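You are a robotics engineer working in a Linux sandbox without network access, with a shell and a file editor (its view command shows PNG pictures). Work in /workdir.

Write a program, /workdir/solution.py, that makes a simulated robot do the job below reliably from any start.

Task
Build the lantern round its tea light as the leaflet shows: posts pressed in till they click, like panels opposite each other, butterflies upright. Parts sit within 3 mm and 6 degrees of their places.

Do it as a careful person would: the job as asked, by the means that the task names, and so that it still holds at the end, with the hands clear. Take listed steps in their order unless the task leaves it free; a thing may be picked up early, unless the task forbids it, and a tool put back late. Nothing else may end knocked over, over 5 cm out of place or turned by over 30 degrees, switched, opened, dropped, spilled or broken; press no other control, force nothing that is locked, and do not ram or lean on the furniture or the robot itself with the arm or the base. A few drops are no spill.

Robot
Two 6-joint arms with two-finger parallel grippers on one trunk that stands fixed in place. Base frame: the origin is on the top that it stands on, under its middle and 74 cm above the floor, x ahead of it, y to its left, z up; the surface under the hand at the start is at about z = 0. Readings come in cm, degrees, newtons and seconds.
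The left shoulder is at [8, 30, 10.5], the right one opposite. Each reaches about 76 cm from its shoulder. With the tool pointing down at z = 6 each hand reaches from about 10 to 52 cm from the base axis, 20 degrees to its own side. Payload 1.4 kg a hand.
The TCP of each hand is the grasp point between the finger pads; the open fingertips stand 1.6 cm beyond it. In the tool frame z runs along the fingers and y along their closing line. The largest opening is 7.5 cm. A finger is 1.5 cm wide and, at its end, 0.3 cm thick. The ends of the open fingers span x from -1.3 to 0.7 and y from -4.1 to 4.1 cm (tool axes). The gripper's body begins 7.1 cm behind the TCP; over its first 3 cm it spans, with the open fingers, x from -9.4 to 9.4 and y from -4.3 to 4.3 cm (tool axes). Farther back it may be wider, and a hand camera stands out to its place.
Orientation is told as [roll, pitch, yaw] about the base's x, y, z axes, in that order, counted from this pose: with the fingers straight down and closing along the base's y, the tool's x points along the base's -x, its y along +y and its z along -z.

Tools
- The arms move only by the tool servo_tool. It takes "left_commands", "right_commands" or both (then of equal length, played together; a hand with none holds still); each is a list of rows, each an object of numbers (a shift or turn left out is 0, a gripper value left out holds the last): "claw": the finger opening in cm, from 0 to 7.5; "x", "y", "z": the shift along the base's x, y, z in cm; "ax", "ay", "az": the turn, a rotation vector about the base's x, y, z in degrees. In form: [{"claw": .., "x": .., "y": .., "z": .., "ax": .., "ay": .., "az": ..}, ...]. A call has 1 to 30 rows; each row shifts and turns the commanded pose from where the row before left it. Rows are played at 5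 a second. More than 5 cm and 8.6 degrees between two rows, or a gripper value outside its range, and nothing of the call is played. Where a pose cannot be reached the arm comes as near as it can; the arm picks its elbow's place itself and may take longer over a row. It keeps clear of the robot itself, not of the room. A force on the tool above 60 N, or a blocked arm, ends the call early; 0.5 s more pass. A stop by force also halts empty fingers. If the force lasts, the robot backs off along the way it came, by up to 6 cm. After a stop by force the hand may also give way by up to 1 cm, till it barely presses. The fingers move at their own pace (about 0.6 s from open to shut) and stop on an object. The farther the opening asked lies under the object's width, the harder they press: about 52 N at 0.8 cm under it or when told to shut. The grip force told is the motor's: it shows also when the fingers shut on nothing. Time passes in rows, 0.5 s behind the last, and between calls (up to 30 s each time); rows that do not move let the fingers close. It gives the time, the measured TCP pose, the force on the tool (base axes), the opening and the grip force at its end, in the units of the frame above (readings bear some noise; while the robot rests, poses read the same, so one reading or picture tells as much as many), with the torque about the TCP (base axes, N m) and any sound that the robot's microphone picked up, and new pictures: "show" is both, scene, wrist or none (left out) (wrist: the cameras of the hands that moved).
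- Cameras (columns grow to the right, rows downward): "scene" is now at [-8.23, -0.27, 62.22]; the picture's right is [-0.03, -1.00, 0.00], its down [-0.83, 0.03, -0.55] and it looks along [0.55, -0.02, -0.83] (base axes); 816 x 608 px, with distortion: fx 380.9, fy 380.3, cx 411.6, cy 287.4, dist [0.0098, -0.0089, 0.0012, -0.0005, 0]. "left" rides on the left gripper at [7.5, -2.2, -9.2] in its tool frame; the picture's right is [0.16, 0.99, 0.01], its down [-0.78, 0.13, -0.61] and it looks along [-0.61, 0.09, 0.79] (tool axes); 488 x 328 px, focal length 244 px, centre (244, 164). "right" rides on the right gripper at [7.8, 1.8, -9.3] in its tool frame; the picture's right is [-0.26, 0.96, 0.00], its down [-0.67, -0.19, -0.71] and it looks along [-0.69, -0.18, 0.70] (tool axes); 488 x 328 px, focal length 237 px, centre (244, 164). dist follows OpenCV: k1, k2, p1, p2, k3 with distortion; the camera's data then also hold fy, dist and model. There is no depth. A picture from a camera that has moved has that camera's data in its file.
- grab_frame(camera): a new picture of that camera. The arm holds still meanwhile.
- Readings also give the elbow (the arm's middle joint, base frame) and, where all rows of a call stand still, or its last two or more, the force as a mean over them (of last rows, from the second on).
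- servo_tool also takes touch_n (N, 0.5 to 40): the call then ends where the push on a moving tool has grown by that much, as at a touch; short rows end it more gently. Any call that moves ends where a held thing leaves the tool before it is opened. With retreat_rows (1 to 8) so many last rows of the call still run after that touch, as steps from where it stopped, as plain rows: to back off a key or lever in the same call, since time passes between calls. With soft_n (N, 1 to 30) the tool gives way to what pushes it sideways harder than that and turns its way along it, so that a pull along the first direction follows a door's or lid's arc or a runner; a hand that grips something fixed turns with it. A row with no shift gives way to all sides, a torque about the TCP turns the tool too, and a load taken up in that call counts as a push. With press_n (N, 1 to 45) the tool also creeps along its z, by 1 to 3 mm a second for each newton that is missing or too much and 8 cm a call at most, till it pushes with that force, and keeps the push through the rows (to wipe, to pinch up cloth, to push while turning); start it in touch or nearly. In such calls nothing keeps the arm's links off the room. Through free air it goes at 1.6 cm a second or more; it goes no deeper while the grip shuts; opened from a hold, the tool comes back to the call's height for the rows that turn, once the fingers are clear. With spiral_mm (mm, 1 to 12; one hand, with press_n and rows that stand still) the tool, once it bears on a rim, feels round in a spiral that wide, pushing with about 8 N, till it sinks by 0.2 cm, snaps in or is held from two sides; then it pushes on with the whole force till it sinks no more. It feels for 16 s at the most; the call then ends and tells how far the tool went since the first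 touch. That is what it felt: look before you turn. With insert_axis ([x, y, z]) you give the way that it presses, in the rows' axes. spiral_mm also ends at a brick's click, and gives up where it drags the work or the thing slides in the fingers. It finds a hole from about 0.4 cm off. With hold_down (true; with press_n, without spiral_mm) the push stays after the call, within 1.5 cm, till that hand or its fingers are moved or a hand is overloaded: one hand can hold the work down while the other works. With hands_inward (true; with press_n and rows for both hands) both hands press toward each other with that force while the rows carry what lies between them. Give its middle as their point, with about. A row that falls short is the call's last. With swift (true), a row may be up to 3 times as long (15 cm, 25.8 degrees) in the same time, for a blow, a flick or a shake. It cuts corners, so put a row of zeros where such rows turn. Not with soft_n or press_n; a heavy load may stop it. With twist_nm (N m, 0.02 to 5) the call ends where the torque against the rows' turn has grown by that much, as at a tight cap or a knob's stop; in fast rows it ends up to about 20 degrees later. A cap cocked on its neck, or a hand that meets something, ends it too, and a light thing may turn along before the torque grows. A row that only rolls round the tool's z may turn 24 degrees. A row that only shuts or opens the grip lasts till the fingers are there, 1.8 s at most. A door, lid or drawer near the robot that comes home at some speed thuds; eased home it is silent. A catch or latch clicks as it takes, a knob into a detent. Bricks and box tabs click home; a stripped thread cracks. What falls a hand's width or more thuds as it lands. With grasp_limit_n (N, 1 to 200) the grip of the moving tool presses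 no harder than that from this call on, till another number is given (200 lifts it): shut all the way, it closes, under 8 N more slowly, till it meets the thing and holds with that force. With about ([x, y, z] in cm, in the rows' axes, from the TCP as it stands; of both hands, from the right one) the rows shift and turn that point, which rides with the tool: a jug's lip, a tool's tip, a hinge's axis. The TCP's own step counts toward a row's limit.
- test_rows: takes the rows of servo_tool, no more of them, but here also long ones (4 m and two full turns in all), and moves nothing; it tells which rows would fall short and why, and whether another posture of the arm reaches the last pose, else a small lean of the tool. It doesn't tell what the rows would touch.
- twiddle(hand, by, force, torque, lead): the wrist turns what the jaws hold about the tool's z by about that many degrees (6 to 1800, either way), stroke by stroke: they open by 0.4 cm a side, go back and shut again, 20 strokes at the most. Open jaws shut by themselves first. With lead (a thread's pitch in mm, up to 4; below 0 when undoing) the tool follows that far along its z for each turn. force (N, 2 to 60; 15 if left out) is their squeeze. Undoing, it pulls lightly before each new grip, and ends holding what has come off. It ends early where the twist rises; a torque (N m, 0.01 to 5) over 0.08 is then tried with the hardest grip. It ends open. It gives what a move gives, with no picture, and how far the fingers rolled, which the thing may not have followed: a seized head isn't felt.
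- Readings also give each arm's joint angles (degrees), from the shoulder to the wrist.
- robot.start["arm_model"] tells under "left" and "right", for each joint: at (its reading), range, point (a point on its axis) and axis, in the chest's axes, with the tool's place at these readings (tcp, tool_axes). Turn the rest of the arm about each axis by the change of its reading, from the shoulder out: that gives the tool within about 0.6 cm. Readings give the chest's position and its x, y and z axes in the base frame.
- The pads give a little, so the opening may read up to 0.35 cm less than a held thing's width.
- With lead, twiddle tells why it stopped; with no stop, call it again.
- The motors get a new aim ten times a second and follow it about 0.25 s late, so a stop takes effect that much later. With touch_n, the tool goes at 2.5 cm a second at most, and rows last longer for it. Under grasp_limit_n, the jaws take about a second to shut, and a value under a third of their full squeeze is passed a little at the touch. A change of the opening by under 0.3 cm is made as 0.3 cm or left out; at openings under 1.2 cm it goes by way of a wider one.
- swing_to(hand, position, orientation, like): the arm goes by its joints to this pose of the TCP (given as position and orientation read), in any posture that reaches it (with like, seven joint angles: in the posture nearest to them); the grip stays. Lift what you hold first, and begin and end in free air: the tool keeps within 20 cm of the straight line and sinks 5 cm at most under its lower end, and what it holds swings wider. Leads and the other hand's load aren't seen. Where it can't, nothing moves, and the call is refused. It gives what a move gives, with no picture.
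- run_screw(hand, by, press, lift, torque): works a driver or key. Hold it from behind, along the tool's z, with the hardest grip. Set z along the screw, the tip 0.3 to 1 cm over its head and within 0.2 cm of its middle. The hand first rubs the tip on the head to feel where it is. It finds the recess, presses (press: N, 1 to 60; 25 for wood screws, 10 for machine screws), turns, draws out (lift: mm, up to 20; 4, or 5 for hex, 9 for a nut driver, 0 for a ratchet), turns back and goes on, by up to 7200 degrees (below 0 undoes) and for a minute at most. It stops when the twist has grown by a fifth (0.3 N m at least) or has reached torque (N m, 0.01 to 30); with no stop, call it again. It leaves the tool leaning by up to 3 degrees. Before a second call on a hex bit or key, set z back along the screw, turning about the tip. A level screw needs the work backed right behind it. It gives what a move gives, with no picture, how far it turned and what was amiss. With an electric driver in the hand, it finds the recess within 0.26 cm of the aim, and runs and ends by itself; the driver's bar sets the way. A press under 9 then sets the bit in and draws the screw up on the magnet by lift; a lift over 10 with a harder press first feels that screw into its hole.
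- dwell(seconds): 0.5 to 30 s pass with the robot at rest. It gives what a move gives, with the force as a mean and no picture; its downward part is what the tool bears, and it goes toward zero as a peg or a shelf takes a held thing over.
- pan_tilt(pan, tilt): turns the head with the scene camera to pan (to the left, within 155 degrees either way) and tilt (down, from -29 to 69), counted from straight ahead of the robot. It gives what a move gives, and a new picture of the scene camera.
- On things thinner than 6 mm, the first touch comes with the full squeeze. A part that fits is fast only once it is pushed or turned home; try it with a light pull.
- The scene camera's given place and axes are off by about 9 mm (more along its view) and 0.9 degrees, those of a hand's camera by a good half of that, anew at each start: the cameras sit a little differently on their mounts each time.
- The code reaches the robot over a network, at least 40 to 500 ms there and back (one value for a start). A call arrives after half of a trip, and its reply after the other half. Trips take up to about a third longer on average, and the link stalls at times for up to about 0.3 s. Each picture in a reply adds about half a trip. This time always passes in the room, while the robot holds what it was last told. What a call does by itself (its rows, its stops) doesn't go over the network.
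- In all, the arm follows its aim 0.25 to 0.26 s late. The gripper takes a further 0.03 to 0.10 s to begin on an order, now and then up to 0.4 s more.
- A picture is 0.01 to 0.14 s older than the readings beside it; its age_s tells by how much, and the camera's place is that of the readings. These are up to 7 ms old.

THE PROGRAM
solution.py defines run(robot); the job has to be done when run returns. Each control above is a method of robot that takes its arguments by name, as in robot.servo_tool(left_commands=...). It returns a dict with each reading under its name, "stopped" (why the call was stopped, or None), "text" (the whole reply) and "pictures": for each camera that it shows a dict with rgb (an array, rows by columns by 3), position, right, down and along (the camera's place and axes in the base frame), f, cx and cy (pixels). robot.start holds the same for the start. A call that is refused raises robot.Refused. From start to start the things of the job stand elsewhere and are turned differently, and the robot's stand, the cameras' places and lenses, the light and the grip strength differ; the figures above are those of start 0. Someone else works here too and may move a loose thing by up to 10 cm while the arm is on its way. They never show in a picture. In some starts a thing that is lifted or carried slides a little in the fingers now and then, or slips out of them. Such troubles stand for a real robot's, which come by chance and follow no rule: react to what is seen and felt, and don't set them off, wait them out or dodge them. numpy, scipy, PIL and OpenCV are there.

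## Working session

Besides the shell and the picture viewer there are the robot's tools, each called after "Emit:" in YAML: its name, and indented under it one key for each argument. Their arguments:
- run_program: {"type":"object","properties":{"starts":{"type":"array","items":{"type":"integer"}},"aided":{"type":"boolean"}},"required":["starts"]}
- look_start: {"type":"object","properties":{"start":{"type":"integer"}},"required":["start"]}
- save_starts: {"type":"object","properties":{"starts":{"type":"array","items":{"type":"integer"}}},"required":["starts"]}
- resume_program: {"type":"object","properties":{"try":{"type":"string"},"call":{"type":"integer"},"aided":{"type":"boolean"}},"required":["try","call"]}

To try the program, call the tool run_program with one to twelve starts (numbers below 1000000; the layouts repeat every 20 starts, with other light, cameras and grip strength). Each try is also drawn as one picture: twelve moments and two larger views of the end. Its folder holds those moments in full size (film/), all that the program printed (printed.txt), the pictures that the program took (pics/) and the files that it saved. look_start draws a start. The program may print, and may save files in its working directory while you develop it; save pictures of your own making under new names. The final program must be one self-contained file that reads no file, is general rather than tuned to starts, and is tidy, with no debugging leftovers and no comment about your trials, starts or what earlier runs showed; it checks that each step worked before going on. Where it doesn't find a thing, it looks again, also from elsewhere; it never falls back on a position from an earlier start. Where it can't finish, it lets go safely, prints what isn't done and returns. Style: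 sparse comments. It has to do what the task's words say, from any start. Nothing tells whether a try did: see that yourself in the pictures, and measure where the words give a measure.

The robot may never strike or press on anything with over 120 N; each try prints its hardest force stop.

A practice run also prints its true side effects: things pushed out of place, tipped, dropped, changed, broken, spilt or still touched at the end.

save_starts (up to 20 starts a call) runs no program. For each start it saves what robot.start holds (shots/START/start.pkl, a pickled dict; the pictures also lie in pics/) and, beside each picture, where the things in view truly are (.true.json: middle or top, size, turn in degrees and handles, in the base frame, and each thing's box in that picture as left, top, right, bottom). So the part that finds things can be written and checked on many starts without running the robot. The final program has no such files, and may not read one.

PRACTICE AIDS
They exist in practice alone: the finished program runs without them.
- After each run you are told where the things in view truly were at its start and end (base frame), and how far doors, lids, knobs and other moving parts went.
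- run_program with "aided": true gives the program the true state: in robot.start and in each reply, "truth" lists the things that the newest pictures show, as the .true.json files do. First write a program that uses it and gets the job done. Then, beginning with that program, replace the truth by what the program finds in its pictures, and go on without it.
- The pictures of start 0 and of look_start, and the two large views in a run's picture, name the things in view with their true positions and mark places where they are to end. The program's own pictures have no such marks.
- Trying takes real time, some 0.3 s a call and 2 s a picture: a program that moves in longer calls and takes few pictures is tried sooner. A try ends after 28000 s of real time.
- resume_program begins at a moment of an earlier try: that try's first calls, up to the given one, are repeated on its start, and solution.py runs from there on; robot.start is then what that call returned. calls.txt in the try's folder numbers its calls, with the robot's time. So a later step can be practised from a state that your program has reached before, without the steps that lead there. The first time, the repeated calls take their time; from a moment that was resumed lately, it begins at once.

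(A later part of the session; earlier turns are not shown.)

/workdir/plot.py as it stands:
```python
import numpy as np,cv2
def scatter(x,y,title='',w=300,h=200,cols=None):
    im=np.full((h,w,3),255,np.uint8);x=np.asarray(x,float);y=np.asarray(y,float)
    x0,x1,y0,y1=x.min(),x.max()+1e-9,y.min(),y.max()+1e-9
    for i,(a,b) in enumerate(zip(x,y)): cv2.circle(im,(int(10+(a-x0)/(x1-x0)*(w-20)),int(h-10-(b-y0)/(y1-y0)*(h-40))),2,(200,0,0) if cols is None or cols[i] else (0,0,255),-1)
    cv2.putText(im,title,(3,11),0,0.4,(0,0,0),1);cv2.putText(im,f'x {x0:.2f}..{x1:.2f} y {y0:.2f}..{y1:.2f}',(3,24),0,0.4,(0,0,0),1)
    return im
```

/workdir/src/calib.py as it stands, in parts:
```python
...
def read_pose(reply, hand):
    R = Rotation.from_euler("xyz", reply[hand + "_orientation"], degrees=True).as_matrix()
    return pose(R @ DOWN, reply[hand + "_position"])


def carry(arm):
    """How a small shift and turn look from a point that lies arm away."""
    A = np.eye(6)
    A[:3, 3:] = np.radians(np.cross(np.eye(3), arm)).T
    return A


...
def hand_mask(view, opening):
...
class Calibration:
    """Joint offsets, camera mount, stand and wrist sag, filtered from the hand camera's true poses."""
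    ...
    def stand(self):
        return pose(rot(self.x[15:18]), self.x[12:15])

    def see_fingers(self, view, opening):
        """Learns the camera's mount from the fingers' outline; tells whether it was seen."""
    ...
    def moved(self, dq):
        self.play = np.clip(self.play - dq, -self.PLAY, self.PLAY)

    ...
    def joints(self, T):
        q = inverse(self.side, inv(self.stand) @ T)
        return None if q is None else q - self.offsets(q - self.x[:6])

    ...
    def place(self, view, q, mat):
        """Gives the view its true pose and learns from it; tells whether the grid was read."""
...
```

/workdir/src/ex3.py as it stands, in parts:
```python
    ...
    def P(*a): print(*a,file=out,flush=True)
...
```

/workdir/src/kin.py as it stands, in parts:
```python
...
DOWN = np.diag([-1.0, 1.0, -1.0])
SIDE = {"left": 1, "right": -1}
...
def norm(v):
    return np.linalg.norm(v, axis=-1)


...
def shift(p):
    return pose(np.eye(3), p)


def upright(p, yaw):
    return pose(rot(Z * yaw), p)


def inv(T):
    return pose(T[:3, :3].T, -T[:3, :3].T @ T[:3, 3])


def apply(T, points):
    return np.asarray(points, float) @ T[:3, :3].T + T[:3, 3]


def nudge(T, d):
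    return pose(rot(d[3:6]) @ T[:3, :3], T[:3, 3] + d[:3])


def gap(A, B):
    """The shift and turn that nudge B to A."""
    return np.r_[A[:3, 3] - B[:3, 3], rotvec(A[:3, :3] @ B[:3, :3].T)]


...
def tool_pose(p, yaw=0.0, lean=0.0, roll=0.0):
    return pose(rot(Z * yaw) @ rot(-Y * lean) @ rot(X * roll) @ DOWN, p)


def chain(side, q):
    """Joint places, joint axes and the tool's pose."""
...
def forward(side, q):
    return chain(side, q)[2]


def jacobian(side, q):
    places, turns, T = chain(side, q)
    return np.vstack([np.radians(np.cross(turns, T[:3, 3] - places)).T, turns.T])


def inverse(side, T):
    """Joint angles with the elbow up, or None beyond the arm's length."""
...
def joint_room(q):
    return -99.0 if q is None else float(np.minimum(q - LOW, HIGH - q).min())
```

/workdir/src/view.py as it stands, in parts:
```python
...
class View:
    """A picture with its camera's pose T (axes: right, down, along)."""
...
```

```bash
cd /workdir && cat src/calib.py src/fit.py lib.py mont.py
```

```text
# ---------------------------------------------------------------- where an arm truly is


def read_pose(reply, hand):
    R = Rotation.from_euler("xyz", reply[hand + "_orientation"], degrees=True).as_matrix()
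    return pose(R @ DOWN, reply[hand + "_position"])


def carry(arm):
    """How a small shift and turn look from a point that lies arm away."""
    A = np.eye(6)
    A[:3, 3:] = np.radians(np.cross(np.eye(3), arm)).T
    return A


def finger_edges(opening):
    edges = []
    for s in (1, -1):
        tip, knee, root, nail, heel, back = np.array(
            [[0.51, 0.28, 1.53], [0.587, 0.734, -1.24], [0.59, 2.313, -5], [0.51, 0, 1.53],
             [-0.85, 0.02, 1.14], [-4.46, 0.21, -3]]) * [1, s, 1] + Y * s * opening / 2
        edges += [[tip, knee, tip + Y * s], [knee, root, knee + Y * s], [nail, tip, tip + Z]]
        edges += [[heel, back, heel - Y * s]] * (opening > 2.5)
    return np.array(edges)


def hand_mask(view, opening):
    mask = np.zeros((view.h, view.w), np.uint8)
    blade = np.array([[0.55, 0, 1.6], [0.55, 0.3, 1.6], [-0.5, 0, 1.6], [0.6, 0.75, -1.2], [-7.5, 0.4, -7], [0.6, 0, -7]])
    heel = np.array([[0.6, 0.75, -1.2], [0.6, 2.4, -5], [0.7, 2.7, -7.2], [0.6, 0, -7], [0.6, 0, -1.2]])
    parts = [part * [1, s, 1] + Y * s * opening / 2 for part in (blade, heel) for s in (1, -1)]
    for part in parts + [[[0.9, y, z] for y in (-6.5, 6.5) for z in (-6.7, -12)]]:
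        cv2.fillConvexPoly(mask, cv2.convexHull(view.project(apply(view.tool, part)).round().astype(np.int32)), 1)
    return grow(mask, 2).astype(np.float32)


class Calibration:
    """Joint offsets, camera mount, stand and wrist sag, filtered from the hand camera's true poses."""

    SPREAD = np.r_[1.5, 0.6, 0.7, 3, 3, 3, [0.6] * 3, [0.4] * 3, 2, 2, 1, 0.3, 0.6, 1.5, 0.012, 0.012]
    PLAY = np.array([0.18, 0.05, 0.03, 0.03, 0.1, 0.1])
    SLOP = np.array([0.1, 0.05, 0.05, 0.1, 0.1, 0.08])

    def __init__(self, side, mount):
        self.side, self.told_mount = side, mount
        self.x = np.r_[np.zeros(16), -0.9, 0, 0.035, 0.05]
        self.P = np.diag(self.SPREAD ** 2)
        self.play = np.zeros(6)
        self.local = (np.zeros(6), np.zeros(6))
        self.fixes = 0

    @property
    def mount(self):
        return nudge(self.told_mount, self.x[6:12])

    @property
    def stand(self):
        return pose(rot(self.x[15:18]), self.x[12:15])

    def see_fingers(self, view, opening):
        """Learns the camera's mount from the fingers' outline; tells whether it was seen."""
        kept, view.T = view.T, np.eye(4)
        grey = view.colour.mean(2)
        x = self.x[6:12].copy()

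        def edges(m):
            return apply(inv(nudge(self.told_mount, m)), finger_edges(opening))

        rough = Sight(view, edges, blur(np.minimum(grey, 115), 2.0), masked=False)
        rough.lay(x)
        steps = np.mgrid[-10:11, -10:11, -10:11].reshape(3, -1).T * 0.17
        uv = view.project(rough.points(x)[::2] - (steps @ self.told_mount[:3, :3])[:, None])
        x[:3] += steps[np.argmax(rough.slopes(uv, rough.normal[::2]).sum(1))]
        fit = Fit([Sight(view, lambda m: edges(np.r_[m, x[3:]]), grey, masked=False)], x[:3], [1] * 3, (4, 2))
        fit = Fit([Sight(view, edges, grey, masked=False)], np.r_[fit.x, x[3:]], [1] * 6, (2, 1.5, 1.5))
        view.T = kept
        if fit.share < 0.7:
            return False
        gain = self.P[:, 6:12] @ np.linalg.inv(self.P[6:12, 6:12] + 4 * fit.cover + np.eye(6) * 0.03 ** 2)
        self.x += gain @ (fit.x - self.x[6:12])
        self.P -= gain @ self.P[6:12]
        return True

    def moved(self, dq):
        self.play = np.clip(self.play - dq, -self.PLAY, self.PLAY)

    def levers(self, q):
        places, turns, T = chain(self.side, q)
        return (turns * np.cross(apply(T, [-3, 0, -11]) - places, -Z)).sum(1)[3:5]

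    def offsets(self, q, local=True):
        d = self.x[:6] + self.play
        d[3:5] += self.x[18:] * self.levers(q)
        return d + local * self.local[1] * np.exp(-(norm(q - self.local[0]) / 40) ** 2)

    def tool(self, q, local=True):
        return self.stand @ forward(self.side, q + self.offsets(q, local))

    def joints(self, T):
        q = inverse(self.side, inv(self.stand) @ T)
        return None if q is None else q - self.offsets(q - self.x[:6])

    def camera(self, q):
        """The camera's pose and how it changes with the unknowns."""
        tool = self.tool(q, False)
        T = tool @ self.mount
        J = np.zeros((6, 20))
        J[:, :6] = (carry(T[:3, 3] - tool[:3, 3]) @ np.kron(np.eye(2), self.stand[:3, :3])
                    @ jacobian(self.side, q + self.offsets(q, False)))
        J[:, 6:12] = np.kron(np.eye(2), tool[:3, :3])
        J[:, 12:18] = carry(T[:3, 3] - self.x[12:15])
        J[:, 18:] = J[:, 3:5] * self.levers(q)
        return T, J

    def place(self, view, q, mat):
        """Gives the view its true pose and learns from it; tells whether the grid was read."""
        T, J = self.camera(q)
        slop = (J[:, :6] * self.SLOP ** 2) @ J[:, :6].T + np.eye(6) * 0.025 ** 2
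        grid, found = Grid(view), None
        leans = [(0, 0)] + [(a, b) for a in (-4, 4) for b in (-4, 4)] * (self.fixes < 3)
        for a, b in leans:
            found = grid.locate(inv(mat) @ nudge(T, np.r_[0, 0, 0, a, b, 0]))
            if found is not None:
                break
        view.located = False
        if found is not None:
            turn = np.kron(np.eye(2), mat[:3, :3])
            seen, noise = mat @ found[0], turn @ np.linalg.inv(found[1] + np.eye(6)) @ turn.T
            e = gap(seen, T)
            view.located = e @ np.linalg.solve(J @ self.P @ J.T + slop + noise, e) < 150
        if view.located:
            before = self.x.copy()
            doubt = max(1.0, e @ np.linalg.solve(J @ self.P @ J.T + slop + noise, e) / 10) ** 2
            doubt *= 1 if norm(q - self.local[0]) > 10 else 30
            for _ in range(3):
                gain = self.P @ J.T @ np.linalg.inv(J @ self.P @ J.T + doubt * (slop + noise))
                self.x = before + gain @ (gap(seen, T) + J @ (self.x - before))
                T, J = self.camera(q)
            keep = np.eye(20) - gain @ J
            self.P = keep @ self.P @ keep.T + doubt * gain @ (slop + noise) @ gain.T
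            T = nudge(T, slop @ np.linalg.solve(slop + noise, gap(seen, T)))
            true = inverse(self.side, inv(self.stand) @ T @ inv(self.mount))
            if true is not None:
                self.local = (q.copy(), true - q - self.offsets(q, False))
            self.fixes += 1
        view.tool = self.tool(q)
        view.T = view.tool @ self.mount
        return view.located


# ---------------------------------------------------------------- fitting edge models

CORNERS = np.array([[1.0, 1, 0], [-1, 1, 0], [-1, -1, 0], [1, -1, 0]])


def outline(points, sign=1):
    """Edges round a face, each as: one end, the other end, a point on its brighter side."""
    a = np.asarray(points, float)
    b = np.roll(a, -1, 0)
    return np.stack([a, b, (a + b) / 2 + sign * 0.1 * unit(a.mean(0) - (a + b) / 2)], 1)


def circle(radius, z, count=16):
    a = np.arange(count) * 2 * np.pi / count
    return np.stack([radius * np.cos(a), radius * np.sin(a), np.full(count, z)], 1)


def behind(eye, points, boxes):
    """Which points a box (its pose, its half sizes) hides from the eye."""
    hidden = np.zeros(len(points), bool)
    for T, half in boxes:
        e, p = apply(inv(T), eye), apply(inv(T), points)
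        d = np.where(np.abs(p - e) < 1e-9, 1e-9, p - e)
        a, b = (-np.asarray(half) - e) / d, (np.asarray(half) - e) / d
        enter, leave = np.minimum(a, b).max(1), np.maximum(a, b).min(1)
        hidden |= (enter < leave) & (enter < 0.998) & (leave > 0)
    return hidden


class Sight:
    """The edges of a model (a function of its parameters) as one view should show them."""

    def __init__(self, view, edges, image, boxes=None, contrast=6.0, masked=True):
        self.view, self.edges, self.image = view, edges, image
        self.boxes, self.contrast, self.masked = boxes, contrast, masked

    def points(self, x):
        edges = self.edges(x)[self.edge]
        return edges[:, 0] + self.along[:, None] * (edges[:, 1] - edges[:, 0])

    def lay(self, x):
        view = self.view
        ends = view.project(self.edges(x))
        counts = np.clip(np.round(norm(ends[:, 1] - ends[:, 0]) / 2.0 - 0.5), 1, 40).astype(int)
        self.edge = np.repeat(np.arange(len(ends)), counts)
        self.along = np.concatenate([(np.arange(n) + 1) / (n + 1) for n in counts])
        normal = unit(ends[:, 1] - ends[:, 0])[:, ::-1] * [1, -1]
        normal *= np.where(((ends[:, 2] - ends[:, 0]) * normal).sum(1) < 0, -1, 1)[:, None]
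        points = self.points(x)
        uv = view.project(points)
        keep = view.inside(uv, 3) & ((points - view.eye) @ view.T[:3, 2] > 1)
        if self.masked:
            keep &= sample(view.hand, uv) < 0.5
        if self.boxes:
            keep &= ~behind(view.eye, points, self.boxes(x))
        self.edge, self.along, self.uv = self.edge[keep], self.along[keep], uv[keep]
        self.normal = normal[self.edge]

    def slopes(self, uv, normal):
        d = sample(self.image, uv + 0.7 * normal) - sample(self.image, uv - 0.7 * normal)
        return d if self.image.ndim == 2 else norm(d)

    def support(self, x):
        s = self.slopes(self.view.project(self.points(x)), self.normal)
        return s / (np.abs(s) + 2 * self.contrast)

    def match(self, x, reach):
        self.lay(x)
        steps = np.arange(-np.ceil(2 * reach) - 1, np.ceil(2 * reach) + 2) / 2
        normal = self.normal[:, None]
        s = self.slopes(self.uv[:, None] + steps[:, None] * normal, normal)
        before, here, after = s[:, :-2], s[:, 1:-1], s[:, 2:]
        peaks = (here >= before) & (here > after) & (here > self.contrast)
        score = peaks * np.sqrt(np.abs(here)) * np.exp(-0.5 * (steps[1:-1] / reach) ** 2)
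        at = np.arange(len(s)), np.argmax(score, 1)
        fine = 0.25 * (after - before)[at] / np.maximum((2 * here - before - after)[at], 1e-6)
        self.found = self.uv + (steps[1:-1][at[1]] + np.clip(fine, -0.5, 0.5))[:, None] * self.normal
        self.weight = peaks[at] * np.abs(here[at]) / (np.abs(here[at]) + self.contrast)

    def misses(self, x):
        return ((self.view.project(self.points(x)) - self.found) * self.normal).sum(1)


class Fit:
    """Draws a model's edges onto those in the pictures; x is held to its start by the given spread."""

    def __init__(self, sights, x, spread, reaches=(5, 3, 2, 1.5), prior=None):
        x = np.array(x, float)
        prior = x.copy() if prior is None else np.asarray(prior, float)
        n = len(x)
        hold = np.r_[spread, [0.4] * len(sights)] ** -2.0
        bleed = np.zeros(len(sights))
        for reach in reaches:
            rows, misses = [], []
            for k, s in enumerate(sights):
                s.match(x, reach)
                r = s.misses(x)
                J = np.zeros((len(r), len(hold)))
                for i in range(n):
                    J[:, i] = (s.misses(x + 1e-3 * np.eye(n)[i]) - r) / 1e-3
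                J[:, n + k] = s.image.ndim == 2
                rows.append(J)
                misses.append(r)
            J, r0 = np.vstack(rows), np.concatenate(misses)
            weight = np.concatenate([s.weight for s in sights])
            step = np.r_[np.zeros(n), bleed]
            for width in (0.8, 0.6, 0.45, 0.35):
                r = r0 + J @ step
                w = 3 * weight / (1 + (r / (width * reach)) ** 2) ** 2
                H = (J.T * w) @ J + np.diag(hold)
                step -= np.linalg.solve(H, (J.T * w) @ r + hold * (step + np.r_[x - prior, 0 * bleed]))
            x, bleed = x + step[:n], step[n:]
        good = (weight > 0) & (np.abs(r0 + J @ step) < 0.8)
        for s, part in zip(sights, np.split(good, np.cumsum([len(m) for m in misses]))):
            s.good = part
        self.x, self.cover = x, np.linalg.inv(H)[:n, :n]
        self.count, self.share = int(good.sum()), good.sum() / (len(good) + 3)


exec(''.join(open(f'/workdir/src/{n}.py').read() for n in ('kin','view','calib','fit')))
import pickle,time,json,glob,os,sys
from mont import mont
from plot import scatter
np.set_printoptions(linewidth=200,suppress=True,precision=2)
def mk(o):
    v=View(o['pic']);v.T=o['T']
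    if 'mount' in o: v.tool=o['T']@inv(o['mount'])
    return v
def crop(v,c,hw,hh,k,segs=(),pts=(),gain=1.0,cols=None):
    M=np.array([[k,0,(hw-c[0])*k],[0,k,(hh-c[1])*k]],float)
    im=cv2.warpAffine(np.clip(v.rgb[...,::-1]*gain,0,255).astype(np.uint8),M,(int(2*hw*k),int(2*hh*k)),flags=cv2.INTER_CUBIC)
    f=lambda uv:tuple(np.clip((M@np.r_[uv,1])*16,-1e6,1e6).astype(int).tolist())
    for s in segs:
        a,b=v.project(np.array(s));cv2.line(im,f(a),f(b),(0,0,255),1,cv2.LINE_AA,4)
    for p in pts: cv2.circle(im,f(p),16,(0,255,255),-1,cv2.LINE_AA,4)
    return im
import sys,cv2,numpy as np
def mont(ims,cols,out,scale=1,labels=None):
    ims=[cv2.resize(i,None,fx=scale,fy=scale,interpolation=cv2.INTER_CUBIC if scale>=1 else cv2.INTER_AREA) for i in ims]
    h=max(i.shape[0] for i in ims);w=max(i.shape[1] for i in ims)
    ims=[cv2.copyMakeBorder(i,0,h-i.shape[0]+2,0,w-i.shape[1]+2,0) for i in ims]
    if labels:
        for i,l in zip(ims,labels): cv2.putText(i,str(l),(3,14),0,0.5,(0,0,255),1)
    while len(ims)%cols: ims.append(ims[0]*0)
    cv2.imwrite(out,np.vstack([np.hstack(ims[i:i+cols]) for i in range(0,len(ims),cols)]))
if __name__=='__main__':
    out,cols,scale=sys.argv[1],int(sys.argv[2]),float(sys.argv[3])
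    mont([cv2.imread(f) for f in sys.argv[4:]],cols,out,scale,[f.split('/')[-1][:-4] for f in sys.argv[4:]])
```

```bash
cd /workdir && cat src/ex3.py; cat t14.py t15.py t16.py
```

```text
import pickle,time
def read_pose(r,h):
    return pose(Rotation.from_euler('xyz',r[h+'_orientation'],degrees=True).as_matrix()@DOWN,r[h+'_position'])
def run(robot):
    np.set_printoptions(linewidth=200,suppress=True,precision=2)
    out=open('out.txt','w');log=[]
    def P(*a): print(*a,file=out,flush=True)
    rng=np.random.default_rng(1);h='left'
    S=dict(cmd=read_pose(robot.start,h),q=inverse(1,read_pose(robot.start,h)))
    def play(Ts,**kw):
        rows=[dict(zip(('x','y','z','ax','ay','az'),map(float,gap(b,a)))) for a,b in zip([S['cmd']]+Ts,Ts)]
        rows[0]['claw']=0
        r=robot.servo_tool(left_commands=rows,**kw);S['cmd']=Ts[-1];S['T']=read_pose(r,h);S['q']=inverse(1,S['T']);S['r']=r
        return r
    def joints(qs): return play([forward(1,q) for q in qs])
    def go(T,n=14,**kw):
        g=gap(T,S['cmd']);return play([nudge(S['cmd'],g*k/n) for k in range(1,n+1)],**kw)
    def extra(r): return [l for l in r['text'].split('\n') if not l.startswith(('right_','left_','chest','head','left joints'))],r['left_force'],r['stopped']
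    def centre():
        q=inverse(1,S['cmd']);o=[]
        for s in (1,-1):
            joints([q+s*np.array([1,-1,1,-1,1,1])*a for a in (1.5,3,3,2,1,0,0)]);o.append(S['q'])
        return forward(1,np.mean(o,0))
    try:
        go(tool_pose([33,36,14],0,10))
        q0=inverse(1,S['cmd'])
        for mode in ('pulse','hold','dither','ramp'):
            for k in range(36):
                q=S['q'].copy();sg=np.where(np.abs(q-q0)>1.5,np.sign(q0-q),rng.choice([-1,1],6))
                if mode=='pulse':
                    A=sg*rng.uniform(0.6,2.6,6)*(rng.random(6)<0.7);g=gap(forward(1,q+A),forward(1,q));A/=max(1,norm(g[:3])/4.8,norm(g[3:])/8.3);joints([q,q+A,q,q])
                elif mode=='hold':
                    A=sg*rng.uniform(0.4,2.0,6)*(rng.random(6)<0.7);joints([q,q+A,q+A,q+A,q,q])
                elif mode=='dither':
                    A=sg*rng.uniform(0,0.6,6)
                    joints([q+A+np.array([0.6,-1,1,-1,1,1])*a*(-1)**i for i,a in enumerate(np.linspace(2.2,0.6,16))]+[q+A]*2)
                else:
                    A=sg*rng.uniform(0,0.6,6)
                    joints([q+A+np.array([1,-1,1,-1,1,1])*a for a in (1.5,3,3,2,1,0,-0.8,-0.8,-0.8,0)])
                log.append((mode,A,S['q']-q))
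        T0=tool_pose([33,36,5],0,0);go(T0)
        P('free',gap(centre(),S['cmd']))
        for name,kw in (('touch6',dict(touch_n=6)),('touch15',dict(touch_n=15)),('retreat',dict(touch_n=10,retreat_rows=1)),('press',dict(press_n=20)),('spiral',dict(press_n=20,spiral_mm=3)),('soft',dict(soft_n=2)),('plain',{})):
            go(T0,4)
            if name in('press','spiral'):
                go(nudge(T0,np.r_[0,0,-2.5,0,0,0]),4);r=play([S['cmd']]*10,**kw)
            elif name in('soft','plain'): r=go(nudge(T0,np.r_[0,0,-5.5,0,0,0]),14,**kw)
            else: r=go(nudge(T0,np.r_[0,0,-7,0,0,0]),20,**kw)
            P(name,'read',S['T'][:3,3],'sum',S['cmd'][:3,3],extra(r));Ts=S['T']
            r=play([S['cmd']]*3);P('   after',S['T'][:3,3],r['left_mean force'])
            S['cmd']=Ts
            go(nudge(Ts,np.r_[0,0,6,0,0,0]),4);C=centre()
            P('   cmd-read at stop',gap(C,S['cmd']));S['cmd']=C
        r=robot.swing_to(hand='left',position=[33,36,12],orientation=[0,0,0]);P(extra(r),r['left_position'])
        S['cmd']=tool_pose([33,36,12]);P('swing',gap(centre(),S['cmd']))
    finally:
        pickle.dump(log,open('log.pkl','wb'))
from lib import *
V=pickle.load(open('v/V.pkl','rb'))
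def base_edges(x):
    cx,cy,yaw,half,h,pitch,sock=x
    e=[outline(CORNERS*half+Z*h)]+[outline(CORNERS*sock+c*pitch+Z*h,-1) for c in CORNERS]
    return apply(upright([cx,cy,0],yaw),np.vstack(e))
for s in (0,3,7,17):
  tb=V[s,'scene'][0]['truth'][0]
  for h in ('scene','left','right'):
    vs=[mk(o) for o in V[s,h][(0 if h=='scene' else 5):]]
    if h!='scene':
      for v,o in zip(vs,V[s,h][5:]): v.hand=hand_mask(v,o['open'])
    x=np.r_[tb['centre'][:2],tb['yaw'],5,1.4,3.7,0.38]
    S=[Sight(v,base_edges,blur(v.pale,1.5)) for v in vs[:8]]
    for t in S:t.lay(x)
    c=[np.r_[a,b,0,0,0,0,0] for a in np.arange(-3,3,.3) for b in np.arange(-3,3,.3)]
    x=x+max(c,key=lambda d:sum(t.support(x+d).sum() for t in S))
    f=Fit([Sight(v,base_edges,v.pale) for v in vs],x,[1,1,5,.3,.3,.3,.1],(6,4,3,2,1.5))
    print(s,h,(f.x[:3]-np.r_[tb['centre'][:2],tb['yaw']]),f.x[3:].round(3),(f.x[3:]/f.x[3]*5).round(3),round(f.share,2),tb['size'])
    for o in V[s,h]: o['W']=upright([f.x[0],f.x[1],0],f.x[2])@inv(upright([*tb['centre'][:2],tb['foot_top_z'][0]],tb['yaw']));o['k']=f.x[3]/5
pickle.dump(V,open('v/V.pkl','wb'))
from lib import *
V=pickle.load(open('v/V.pkl','rb'))
np.set_printoptions(precision=3)
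def post_edges(x):
    cx,cy,yaw,h,out,inn,core=x
    e=[]
    for k in range(4):
        e.append(apply(upright([0,0,h],90*k),[[[out,inn,0],[out,out,0],[inn,inn,0]],[[inn,out,0],[out,out,0],[inn,inn,0]],[[core,inn,0],[out,inn,0],[out,out,0]],[[inn,core,0],[inn,out,0],[out,out,0]],[[core,-inn,0],[core,inn,0],[0,0,0]]]))
    return apply(upright([cx,cy,0],yaw),np.vstack(e))
def roof_edges(x):
    half,top,h,dr,dy,ds=x[6:]
    e=[outline(CORNERS*half),outline(CORNERS*top+Z*h),[[c*half,c*top+Z*h,Z*0] for c in CORNERS]]
    sl=unit([half-top,0,-h])
    for k in range(4):
        for j in (-1,0,1):
            c=np.array([dr,j*dy,h*(half-dr)/(half-top)]);p=circle(ds,0,8)
            e.append(apply(upright([0,0,0],90*k),outline(c+p[:,:1]*sl+p[:,1:2]*Y,-1)))
    return apply(pose(rot([x[3],x[4],0])@rot(Z*x[5]),x[:3]),np.vstack(e))
ims=[];im2=[]
for s in (0,3,17,7):
    T=V[s,'scene'][0]['truth']
    for h in ('left','right'):
        O=V[s,h][3:];vs=[mk(o) for o in O];W=O[0]['W'];k=O[0]['k']
        for v,o in zip(vs,O): v.hand=hand_mask(v,o['open'])
        for t in T:
            if 'yaw' not in t: continue
            P=W@upright([*t['centre'][:2],t['foot_top_z'][1]],t['yaw']);p=P[:3,3]
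            near=sorted([v for v in vs if v.inside(v.project(p),20) and sample(v.hand,v.project(p)[None])[0]<.5],key=lambda v:norm(v.eye-p))
            if 'post' in t['name'] and h=='left' and s!=7:
                f=Fit([Sight(v,post_edges,v.colour[...,2].copy()) for v in near[:8]],[p[0],p[1],heading(P),p[2],.66,.24,.35],[.3,.3,5,.3,.01,.01,.01],(3,2,1.5))
                f=Fit([Sight(v,post_edges,v.colour[...,2].copy()) for v in near[:8]],f.x,[.3,.3,5,.3,.1,.1,.1],(2,1.5,1.5,1.5))
                print(s,'post',f.x[:3]-[p[0],p[1],heading(P)],f.x[3:]/k,round(f.share,2))
                if len(ims)<6 and s!=3: ims.append(crop(near[0],near[0].project(p),25,25,5,post_edges(f.x)[:,:2]))
            if 'tea light' in t['name'] and h=='right':
                f=Fit([Sight(v,lambda x:outline(circle(x[3],x[2],24)+[x[0],x[1],0]),v.colour[...,2].copy()) for v in near[:10]],[*p,1.8],[.3]*4)
                print(s,'tea',f.x[:3]-p,f.x[3]/k,round(f.share,2),t['size'])
            if 'lantern roof' in t['name'] and h=='right':
                x=np.r_[p-Z*4.7*k,0,0,heading(P),np.array([4.72,1.2,2.1,2.6,1.1,.24])*k]
                f=Fit([Sight(v,roof_edges,v.colour) for v in near[:12]],x,[.3,.3,.5,1,1,3,.1,.3,.5,.3,.1,.05],(8,6,4,3,2,2,1.5))
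                print(s,'roof',(f.x[:3]-p)/k,f.x[3:5],f.x[6:]/k,round(f.share,2),t['size'],t['foot_top_z'],k)
                if len(im2)<3: im2.append(crop(near[0],near[0].project(p-3*Z),63,63,4,roof_edges(f.x)[:,:2]))
mont([np.hstack(ims),np.hstack(im2)],1,'v/a.png')
from lib import *
V=pickle.load(open('v/V.pkl','rb'))
np.set_printoptions(precision=3)
def silhouette(eye,T,half):
    e=apply(inv(T),eye);out=[]
    for a in range(3):
        b,c=(a+1)%3,(a+2)%3
        for sb in (1,-1):
            for sc in (1,-1):
                if (sb*e[b]>half[b])!=(sc*e[c]>half[c]):
                    p=np.zeros((3,3));p[:2,b]=sb*half[b];p[:2,c]=sc*half[c];p[:2,a]=half[a],-half[a];out.append(p)
    return apply(T,np.array(out))
ims=[];im2=[]
for s in (0,3,17):
    T=V[s,'scene'][0]['truth']
    for h in ('left','right'):
        O=V[s,h][3:];vs=[mk(o) for o in O];W=O[0]['W'];k=O[0]['k']
        for v,o in zip(vs,O): v.hand=hand_mask(v,o['open'])
        rk=[t for t in T if 'rack' in t['name']][0];RK=upright([*rk['centre'][:2],rk['foot_top_z'][0]],rk['yaw'])
        if h=='left': print([(apply(inv(RK),t['centre'])[:2]/k).round(2).tolist() for t in T if t['name'].endswith(('panel','post'))])
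        for t in T:
            if 'yaw' not in t: continue
            P=W@upright([*t['centre'][:2],t['foot_top_z'][1]],t['yaw']);p=P[:3,3]
            near=sorted([v for v in vs if v.inside(v.project(p),30) and sample(v.hand,v.project(p)[None])[0]<.5],key=lambda v:norm(v.eye-p))
            if t['name'].endswith('panel') and h=='left':
                def mkS(v):
                    E=silhouette(apply(inv(P@shift(-2*Z)),v.eye),np.eye(4),[3.3,.12,2])/[3.3,.12,2];E=E[E[:,:2,2].max(1)>0]
                    c=v.colour;im=(c[...,1]+c[...,2])/2-1.3*c[...,0] if 'teal' in t['name'] else (c[...,0]+c[...,2])/2-1.15*c[...,1]
                    return Sight(v,lambda x:apply(P@pose(rot([x[3],0,x[4]]),x[:3])@shift(-2*Z),E*[x[5],x[6],2]),im)
                f=Fit([mkS(v) for v in near[:14]],[0,0,0,0,0,3.3*k,.12],[.3,.3,.3,3,3,.2,.05],(6,4,3,2,1.5))
                print(s,t['name'][:4],f.x[:5],(p[2]+f.x[2])/k,f.x[5:]/k,round(f.share,2),t['tilt'])
            if 'lantern roof' in t['name'] and h=='right':
                kn=np.vstack([outline(apply(upright([0,0,0],22.5),circle(r,z,8)))[:,:2] for r,z in ((0.5,0),(1.05,-0.55),(1.05,-1.25))])*k
                for v in (near[0],near[2]): im2.append(crop(v,v.project(p-1.5*Z),30,30,5,apply(P,kn)))
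mont(im2,6,'v/a.png')
im=cv2.imread('runs/003_start0/pics/045_right.png')[10:160,160:345]
cv2.imwrite('v/b.png',cv2.resize(im[::-1,::-1],None,fx=5,fy=5,interpolation=cv2.INTER_CUBIC))
mont([cv2.imread('v/a.png'),cv2.imread('v/b.png')],1,'v/a.png')
```

View /workdir/start0/pics/000_scene.png

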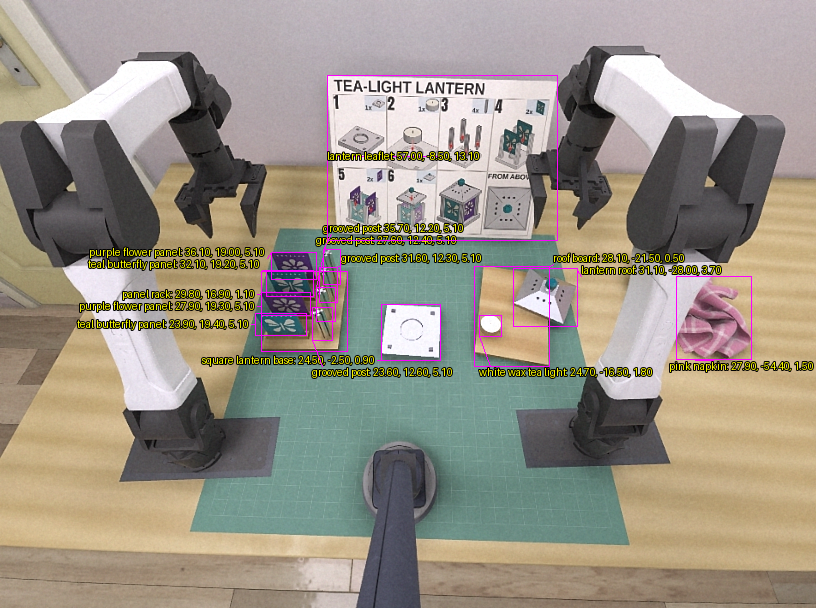

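```bash
cd /workdir && cat src/ex2.py; cat shots/0/pics/000_scene.true.json | head -c 2500; echo; cat t13.py | head -50
```

```text
import pickle,time
def read_pose(r,h):
    return pose(Rotation.from_euler('xyz',r[h+'_orientation'],degrees=True).as_matrix()@DOWN,r[h+'_position'])
def run(robot):
    log=[('start',None,robot.start)]
    rng=np.random.default_rng(1)
    qc={h:inverse(SIDE[h],read_pose(robot.start,h)) for h in SIDE}
    def go(h,q,show='none',claw=None,still=2):
        s=SIDE[h];q0=qc[h]
        n=1
        while True:
            Ts=[forward(s,q0+(q-q0)*k/n) for k in range(n+1)]
            G=np.array([gap(b,a) for a,b in zip(Ts,Ts[1:])])
            if norm(G[:,:3]).max()<3 and norm(G[:,3:]).max()<7.5: break
            n+=1
        rows=[dict(zip(('x','y','z','ax','ay','az'),map(float,g))) for g in G]+[{'x':0} for _ in range(still)]
        if claw is not None: rows[0]['claw']=claw
        while len(rows)>30:
            robot.servo_tool(**{h+'_commands':rows[:20]});rows=rows[20:]
        r=robot.servo_tool(**{h+'_commands':rows},show=show)
        qc[h]=q
        qm=inverse(s,read_pose(r,h))
        print(len(log),h,r['t'],np.round(q-q0,1),np.round(qm-q,2),r['stopped'],'reach' in r['text'])
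        log.append((h,q,r))
        return r
    B=[t for t in robot.start['truth'] if 'base' in t['name']][0]['centre']
    def rand(h):
        s=SIDE[h]
        while True:
            p=[rng.uniform(18,33),B[1]+s*rng.uniform(-3,20),rng.uniform(14,20)]
            T=tool_pose(p,-s*rng.uniform(-50,150),rng.uniform(-40,25),rng.uniform(-15,15))
            q=inverse(s,T)
            if joint_room(q)<5: continue
            ok=True
            for k in range(1,11):
                P,_,F=chain(s,qc[h]+(q-qc[h])*k/10)
                pts=apply(F,[[0,4,1.6],[0,-4,1.6],[-10,0,-8],[9,0,-9],[-4.4,0,-20]])
                if pts[:,2].min()<11.5 or pts[:,0].max()>(44 if k>5 else 52) or (np.hypot(pts[:,0]+3,pts[:,1])<17).any(): ok=False
            if ok: return q
    try:
        for h in SIDE:
            go(h,inverse(SIDE[h],tool_pose([33,SIDE[h]*32,16],0,5)),'wrist')
        for h in SIDE:
            home=qc[h].copy()
            for k in range(24):
                go(h,rand(h),'wrist',claw=[7.5,0,3,5,1.5,0][k%6])
            if h=='left':
                for j in range(6):
                    for d in (1,1,1,-0.4,-0.4,-0.4,-0.4,-0.4,-0.4,-0.1,-0.1,-0.1,-0.3):
                        q=qc[h].copy();q[j]+=d;go(h,q,still=1)
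            q=qc[h].copy()
            go(h,home)
        log.append(('grab',None,robot.grab_frame(camera='scene')))
    finally:
        pickle.dump(log,open('log.pkl','wb'))
{"time_s": 0.0, "things": [{"name": "square lantern base", "centre": [24.5, -2.5, 0.9], "size": [9.9, 9.9, 1.9], "yaw": -96.0, "tilt": 0, "foot_top_z": [0.0, 1.9], "box": [381, 304, 440, 360]}, {"name": "teal butterfly panel", "centre": [23.9, 19.4, 5.1], "size": [6.6, 0.2, 8.2], "yaw": -92.0, "tilt": 0, "foot_top_z": [1.0, 9.2], "box": [255, 313, 306, 335]}, {"name": "purple flower panel", "centre": [27.9, 19.3, 5.1], "size": [6.6, 0.2, 8.2], "yaw": -92.0, "tilt": 0, "foot_top_z": [1.0, 9.2], "box": [261, 292, 310, 315]}, {"name": "teal butterfly panel", "centre": [32.1, 19.2, 5.1], "size": [6.6, 0.2, 8.2], "yaw": -92.0, "tilt": 3, "foot_top_z": [1.0, 9.2], "box": [266, 270, 313, 296]}, {"name": "purple flower panel", "centre": [36.1, 19.0, 5.1], "size": [6.6, 0.2, 8.2], "yaw": -92.0, "tilt": 3, "foot_top_z": [1.0, 9.2], "box": [271, 252, 316, 279]}, {"name": "white wax tea light", "centre": [24.7, -16.5, 1.8], "size": [3.6, 3.6, 1.5], "yaw": 24.0, "tilt": 0, "foot_top_z": [1.0, 2.5], "box": [479, 315, 501, 336]}, {"name": "lantern roof", "centre": [31.1, -28.0, 3.7], "size": [9.3, 9.3, 5.3], "yaw": -120.0, "tilt": 0, "foot_top_z": [1.0, 6.4], "box": [513, 268, 577, 326]}, {"name": "grooved post", "centre": [23.6, 12.6, 5.1], "size": [1.3, 1.3, 9.5], "yaw": 153.0, "tilt": 0, "foot_top_z": [0.4, 9.9], "box": [312, 307, 332, 340]}, {"name": "grooved post", "centre": [27.6, 12.4, 5.1], "size": [1.3, 1.3, 9.5], "yaw": 121.0, "tilt": 0, "foot_top_z": [0.4, 9.9], "box": [316, 287, 335, 321]}, {"name": "grooved post", "centre": [31.6, 12.3, 5.1], "size": [1.3, 1.3, 9.5], "yaw": -52.0, "tilt": 0, "foot_top_z":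 [0.4, 9.9], "box": [319, 267, 337, 302]}, {"name": "grooved post", "centre": [35.7, 12.2, 5.1], "size": [1.3, 1.3, 9.5], "yaw": -61.0, "tilt": 0, "foot_top_z": [0.4, 9.9], "box": [323, 249, 340, 284]}, {"name": "roof board", "centre": [28.1, -21.5, 0.5], "size": [12.7, 19.3, 1.1], "yaw": -102.0, "tilt": 0, "foot_top_z": [0.0, 1.0], "box": [474, 266, 549, 366]}, {"name": "panel rack", "centre": [29.8, 16.9, 1.1], "size": [13.4, 16.8, 2.2], "yaw": -92.0, "tilt": 0, "foot_top_z": [0.0, 2.2], "box": [261, 271, 347, 351]}, {"name": "lantern leaflet", "centre": [57.0, -8.5, 13.1], "size": [41.7, 19.1, 26.3], "yaw": -94.0, "tilt": 0, "foot_top_z": [0.0, 26.3], "box": [327, 75, 557, 240]}, {"name": "pink napkin", "centre": [27.9, -54.4, 1.5], "corners": [[18.9, -59.9, 1.0], [38.3, -63.8, 0.0], [40.2, -49.8, 1.4], [25.0, -43.2, 0.0]], "top_z": 5.9, "own_corners": [[
from lib import *
V=pickle.load(open('v/V.pkl','rb'))
keys=[k for k in V if k[1]!='scene' and k!=(17,'right')]
g0=np.array([0.4,0.18, 0.6,0.7,-1.6, 1.0,2.6, -0.8, -2.0, 0.0])
def finger(g,w):
    o=[]
    for s in (1,-1):
        A,B,C,A0,D,E=np.array([[g[0],g[1],1.6],[g[2],g[3],g[4]],[g[5],g[6],-5],[g[0],0,1.6],[g[7],0,1.6],[g[8],g[9],-3]])*[1,s,1]+[0,s*w/2,0]
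        L=[[A,B,A+Y*s],[B,C,B+Y*s],[A0,A,A+Z]]
        if w>2.5: L+=[[D*0.9+E*0.1,E,D-Y*s]]
        o+=L
    return np.array(o)
S=[]
for i,k in enumerate(keys):
    for o in V[k][1:19]:
        v=View(o['pic']);v.T=np.eye(4)
        S.append(Sight(v,lambda x,o=o,i=i:apply(inv(nudge(o['mount'],np.r_[x[10+4*i:13+4*i],0,0,0]))@pose(rot(Z*x[13+4*i]),[-4.4,0,0])@shift([4.4,0,0]),finger(x[:10],o['open'])),v.colour.mean(2)))
f=Fit(S,np.r_[g0,np.zeros(4*len(keys))],np.r_[[1]*10,[0.005,0.005,0.01,0.5]*len(keys)],(8,6,4,3,2,1.5,1.5))
np.set_printoptions(precision=3)
print(f.x[:10],f.doubt[:10],f.share);print(f.x[10:].reshape(-1,4))
print([np.concatenate([s.good[s.edge==e] for s in S if s.edge.max()==7]).mean().round(2) for e in range(8)])
ims=[crop(s.view,[244,200],200,128,2,s.edges(f.x)[:,:2],gain=1.5) for s in (S[18],S[38],S[54],S[58])]
mont(ims,2,'v/a.png')
```

```bash
cd /workdir && cat > src/arm.py <<'EOF'
# ---------------------------------------------------------------- moving an arm


class Failed(Exception):
    """A step that did not work."""


def box_points(half, step):
    axes = [np.linspace(-h, h, int(np.ceil(2 * h / step)) + 1) for h in half]
    return np.stack(np.meshgrid(*axes), -1).reshape(-1, 3)


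def hand_points(opening):
    points = []
    for z in (1.6, 1.0, 0.4, -0.3, -1.1, -2, -3, -4.2, -5.6):
        back = -0.45 - 0.87 * (1.6 - z)
        thick = np.interp(z, [-5, -1.24, 1.6], [2.3, 0.73, 0.28])
        points += [[x, s * (opening / 2 + y), z] for x in np.linspace(back, 0.55, 2 + int(-back))
                   for y in (0, thick) for s in (1, -1)]
    return np.vstack([points, box_points([5.2, 5, 1.5], 2.6) + [-4.2, 0, -8.5],
                      box_points([4, 3.5, 1.8], 2.7) + [6.5, 0, -9]])


def clearance(points, boxes):
    least = np.full(len(points), 99.0)
    for T, half in boxes:
        d = np.abs(apply(inv(T), points)) - half
        least = np.minimum(least, norm(np.maximum(d, 0)) + np.minimum(d.max(1), 0))
    return least


class Arm:
    """Drives one arm by its joints, allowing for their friction."""

    DRAG = np.array([0.35, 0.75, 0.9, 0.7, 0.7, 0.7])
    BREAKAWAY = np.array([1.2, 1.7, 1.9, 1.2, 1.0, 1.3])
    YIELD = np.array([0.45, 0.8, 0.8, 0.45, 0.45, 0.45])
    SUBSETS = (np.arange(1, 64)[:, None] >> np.arange(6)) % 2 > 0

    def __init__(self, robot, hand, mat):
        self.robot, self.hand, self.side, self.mat = robot, hand, SIDE[hand], mat
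        read = read_pose(robot.start, hand)
        self.model = Calibration(self.side, inv(read) @ View(robot.start["pictures"][hand]).told)
        self.q = self.aim = inverse(self.side, read)
        self.lead = np.outer([-1, 1], self.DRAG)
        self.breakaway = np.outer([1, 1], self.BREAKAWAY)
        self.claw, self.load, self.adrift = 7.5, np.zeros((0, 3)), True
        self.heard = ""
        self.note(robot.start)

    @property
    def tool(self):
        return self.model.tool(self.q)

    @property
    def slack(self):
        """The command that leaves every joint where it is."""
        return self.q + self.lead.mean(0)

    def note(self, reply, way=()):
        q = inverse(self.side, read_pose(reply, self.hand))
        q = np.delete(reply[self.hand + "_joint angles"], 2) if q is None else q
        for step in np.diff([self.q, *way[:-1], q], axis=0):
            self.model.moved(step)
        self.q, self.reply = q, reply
        self.opening = reply[self.hand + "_opening"]
        self.force = np.array(reply.get(self.hand + "_mean force", reply[self.hand + "_force"]))
        self.heard += reply["text"].lower()

    def play(self, aims, way=(), **options):
        """Plays joint commands, a row each (more where one is too long); tells whether all ran."""
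        rows, steps = [], []
        for a, b in zip([self.aim, *aims], aims):
            g = gap(forward(self.side, b), forward(self.side, a))
            n = int(max(norm(g[:3]) / 4.5, norm(g[3:]) / 8)) + 1
            between = np.linspace(a, b, n + 1)
            for p, q in zip(between, between[1:]):
                g = gap(forward(self.side, q), forward(self.side, p))
                rows.append(dict(zip(("x", "y", "z", "ax", "ay", "az", "claw"), map(float, [*g, self.claw]))))
                steps.append(q)
        for k in range(0, len(rows), 30):
            reply = self.robot.servo_tool(**{self.hand + "_commands": rows[k:k + 30]}, **options)
            if reply["stopped"] or "out of reach" in reply["text"]:
                self.note(reply)
                self.aim, self.adrift = self.slack, True
                return False
            self.aim = steps[k:k + 30][-1]
        self.note(reply, way)
        return True

    def follow(self, way, **options):
        """Goes through the joint angles, each joint's command leading by what its friction takes."""
        way = np.array(way)
        speed = np.diff([self.q, *way], axis=0)
        sense = np.clip(speed / 0.05, -1, 1) * (np.ptp([self.q, *way], axis=0) > 0.25)
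        aims = way + self.lead.mean(0) + sense * np.diff(self.lead, axis=0)[0] / 2
        if not self.play([*aims, aims[-1]], way, **options):
            return False
        last = speed[-4:]
        for j in np.nonzero((np.abs(last.sum(0)) > 1.5) & (np.abs(sense[-4:].mean(0)) > 0.99))[0]:
            k = int(last[-1, j] > 0)
            self.lead[k, j] += 0.3 * np.clip(self.aim[j] - self.q[j] - self.lead[k, j], -0.5, 0.5)
        return True

    def anchor(self):
        """Makes the robot's own command known again; for free air only."""
        T = forward(self.side, self.aim)
        angles = Rotation.from_matrix(T[:3, :3] @ DOWN).as_euler("xyz", degrees=True)
        self.note(self.robot.swing_to(hand=self.hand, position=T[:3, 3].tolist(), orientation=angles.tolist(),
                                      like=np.insert(self.aim, 2, 0).tolist()))
        self.adrift = False

    def room(self, q, boxes, opening=None, load=None):
        """The least distance between the boxes and the arm with its load."""
        places, _, T = chain(self.side, q + self.model.x[:6])
        opening = max(self.opening, self.claw) if opening is None else opening
        points = apply(T, np.vstack([hand_points(opening), self.load if load is None else load]))
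        limbs = np.vstack([np.linspace(places[2], places[3], 7), places[4], apply(T, [-4.4, 0, -12.5])])
        far = clearance(apply(self.model.stand, np.vstack([points, limbs])), boxes)
        far[len(points):] -= 4.5
        return far.min()

    def spaced(self, stops):
        way = []
        for a, b in zip(stops, stops[1:]):
            g = np.abs(jacobian(self.side, (a + b) / 2) @ (b - a))
            n = int(max(norm(g[:3]) / 2.0, norm(g[3:]) / 6, np.abs(b - a).max() / 6)) + 1
            way += list(np.linspace(a, b, n + 1)[1:])
        return way

    def route(self, goal, boxes):
        """The shortest of some raised and drawn-in ways that keeps clear of the boxes."""
        ends = [self.room(q, boxes) for q in (self.q, goal)]
        tips = [forward(self.side, q)[:3, 3] for q in (self.q, goal)]
        lifts = [np.array([0, -up - back, 1.2 * back, -0.3 * back, 0, 0])
                 for up in (0, 6, 13, 22, 34) for back in (0, 12, 25)]
        ways = [[self.q, self.q + a, goal + b, goal] for a in lifts for b in lifts]
        best = (-99.0, None)
        for stops in sorted(ways, key=lambda w: np.abs(np.diff(w, axis=0))[:, 1:3].sum() + norm(w[1] - w[0])
                            + norm(w[3] - w[2])):
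            if min(map(joint_room, stops[1:3])) < min(2, joint_room(self.q)):
                continue
            way, worst = self.spaced([q for q, p in zip(stops, [None] + stops) if p is None or norm(q - p) > 0]), 0.0
            for q in way:
                tip = forward(self.side, q)[:3, 3]
                need = min(2.0, *(end - 0.3 + 0.1 * norm(tip - p) for end, p in zip(ends, tips)))
                worst = min(worst, self.room(q, boxes) - need)
                if worst < best[0]:
                    break
            if worst >= 0:
                return way
            best = max(best, (worst, way), key=lambda b: b[0])
        if best[0] < -1.0:
            raise Failed(f"the {self.hand} arm has no clear way")
        return best[1]

    def reach(self, T):
        q = self.model.joints(T)
        if joint_room(q) < 0.5:
            raise Failed(f"a pose is out of the {self.hand} arm's reach")
        return q

    def travel(self, T, boxes):
        goal = self.reach(T)
        way = [self.q] + self.route(goal, boxes)
        easing = [goal + (way[-2] - goal) * share for share in (0.45, 0.15, 0)]
        if not self.follow(way[1:-1] + easing):
            raise Failed(f"the {self.hand} arm was stopped on its way")

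    def line(self, T, step=0.6, **options):
        start = self.tool
        g = gap(T, start)
        n = int(max(norm(g[:3]) / step, norm(g[3:]) / 3)) + 2
        drift = self.q - self.reach(start) if joint_room(self.q) > 1 else 0
        return self.follow([self.reach(nudge(start, g * k / n)) + drift for k in range(1, n + 1)], **options)

    def tap(self, dq):
        """Moves joints by a fraction of a degree, with a brief push that just breaks them loose."""
        before, rest, at = self.q, self.slack, ((dq > 0).astype(int), np.arange(6))
        dq = np.clip(dq, -0.8, 0.8)
        push = np.sign(dq) * self.breakaway[at] + dq / self.YIELD
        self.play([rest, rest + push, rest + dq, rest + dq])
        went = (self.q - before) * np.sign(dq)
        short = np.where(went < 0.025, np.abs(dq) + 0.08, np.abs(dq) - went) * (dq != 0)
        self.breakaway[at] = np.clip(self.breakaway[at] + 0.5 * short / self.YIELD, 0.4, 3.0)

    def trim(self, T, point, leeway, taps=14):
        """Taps till the tool's point is as at T, within the leeway (3 shifts, 3 turns); tells if it is."""
        for k in range(taps + 1):
            now = self.tool
            miss = gap(T @ shift(point), now @ shift(point)) / leeway
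            if np.abs(miss).max() < 1 or k == taps:
                return np.abs(miss).max() < 1
            J = (carry(now[:3, :3] @ point) @ np.kron(np.eye(2), self.model.stand[:3, :3])
                 @ jacobian(self.side, self.q + self.model.x[:6])) / np.array(leeway)[:, None]
            plans = [np.linalg.solve((J * s).T @ (J * s) + 0.3 * np.eye(6), (J * s).T @ miss) for s in self.SUBSETS]
            self.tap(min(plans, key=lambda dq: np.sum((miss - J @ dq) ** 2) + np.sum(
                (J * (0.08 * self.YIELD * (dq != 0) + 0.15 * np.abs(dq))) ** 2)))

    def grip(self, opening, force=200):
        self.claw = opening
        self.play([self.slack] * 7, grasp_limit_n=force)

    def look(self):
        self.play([self.slack], show="wrist")
        view = View(self.reply["pictures"][self.hand])
        if self.model.fixes < 4 and not len(self.load):
            self.model.see_fingers(view, self.opening)
        self.model.place(view, self.q, self.mat)
        view.hand = hand_mask(view, self.opening)
        return view


EOF
sed -i "s/('kin','view','calib','fit')/('kin','view','calib','fit','arm')/" lib.py
cat > t17.py <<'EOF'
from lib import *
# feasibility of panel / post placement by lean
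for s in range(20):
    if s==18: continue
    T=json.load(open(f'shots/{s}/pics/000_scene.true.json'))['things']
    b=T[0];k=b['size'][0]/10;B=upright([*b['centre'][:2],b['foot_top_z'][0]],b['yaw'])
    leans=np.arange(-40,61,5)
    def rooms(P,zs,side=1):
        return np.array([max(min(joint_room(inverse(side,P@tool_pose([0,0,z],y,l))) for z in zs) for y in (0,180)) for l in leans])
    f=lambda r:''.join('#' if x>=4 else '+' if x>=1.5 else '.' for x in r)
    pl=[rooms(B@upright([0,0,0],90*i)@shift([0,3.64*k,0]),[9.7*k,(10.0+8.25)*k+0.6]) for i in range(4)]
    pk=[rooms(upright([*t['centre'][:2],t['foot_top_z'][1]],t['yaw']),[0,3]) for t in T if t['name'].endswith('panel')]
    print(f'{s:2d}',*[f(r) for r in pl],'|',f(np.min(pk,0)))
print(leans)
EOF
python3 t17.py
```

```text
 0 ............######### ####+......########## ..........+########## ######.......######## | #####################
 1 ##+++.......######### ...........+######### ####+..........###### .............######## | .....+###############
 2 ..................... ...........########## ..................... ...........########## | #####################
 3 +#++++.......++++.... ..........########### ..................... ..........+########## | ####+################
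 4 ..........########### #####+.......+####### ..........+########## #######+..+########## | ################+....
 5 ............######### ###+............##### .............######## #####++......######## | #####################
 6 ..........########### #####++....+++###++.. ..........+########## ..................... | #####################
 7 +..................+# ..............####### ..................... ...............###### | #########+###########
 8 ..................... ............######### ++................... ...........+######### | #####################
 9 ............######### ...........+######### ..............####### .............+####### | ####################+
10 ...........########## ####+.........+###### ..........########### #######+..+########## | #################+...
11 ...........+######### ######+.....+######## ............+######## ####...........+##### | .....+###############
12 ............+######## ..............+###### ...............###### ............+######## | #####+###############
13 ...........########## ######+.....+######## ...........########## ##+...............+++ | #####################
14 ######......+######## ...........########## ##+...............+## ............######### | .....+###############
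15 ............######### ##++.......########## ...........########## ######.......+####### | .....+###############
16 ..................... ............######### ..................... ............######### | #####################
17 #####+.......+####### ..........+########## ######+....+######### ...........########## | ####################+
19 ..........+########## ..................... ..........########### ++++++............... | #####################
[-40 -35 -30 -25 -20 -15 -10  -5   0   5  10  15  20  25  30  35  40  45  50  55  60]
```

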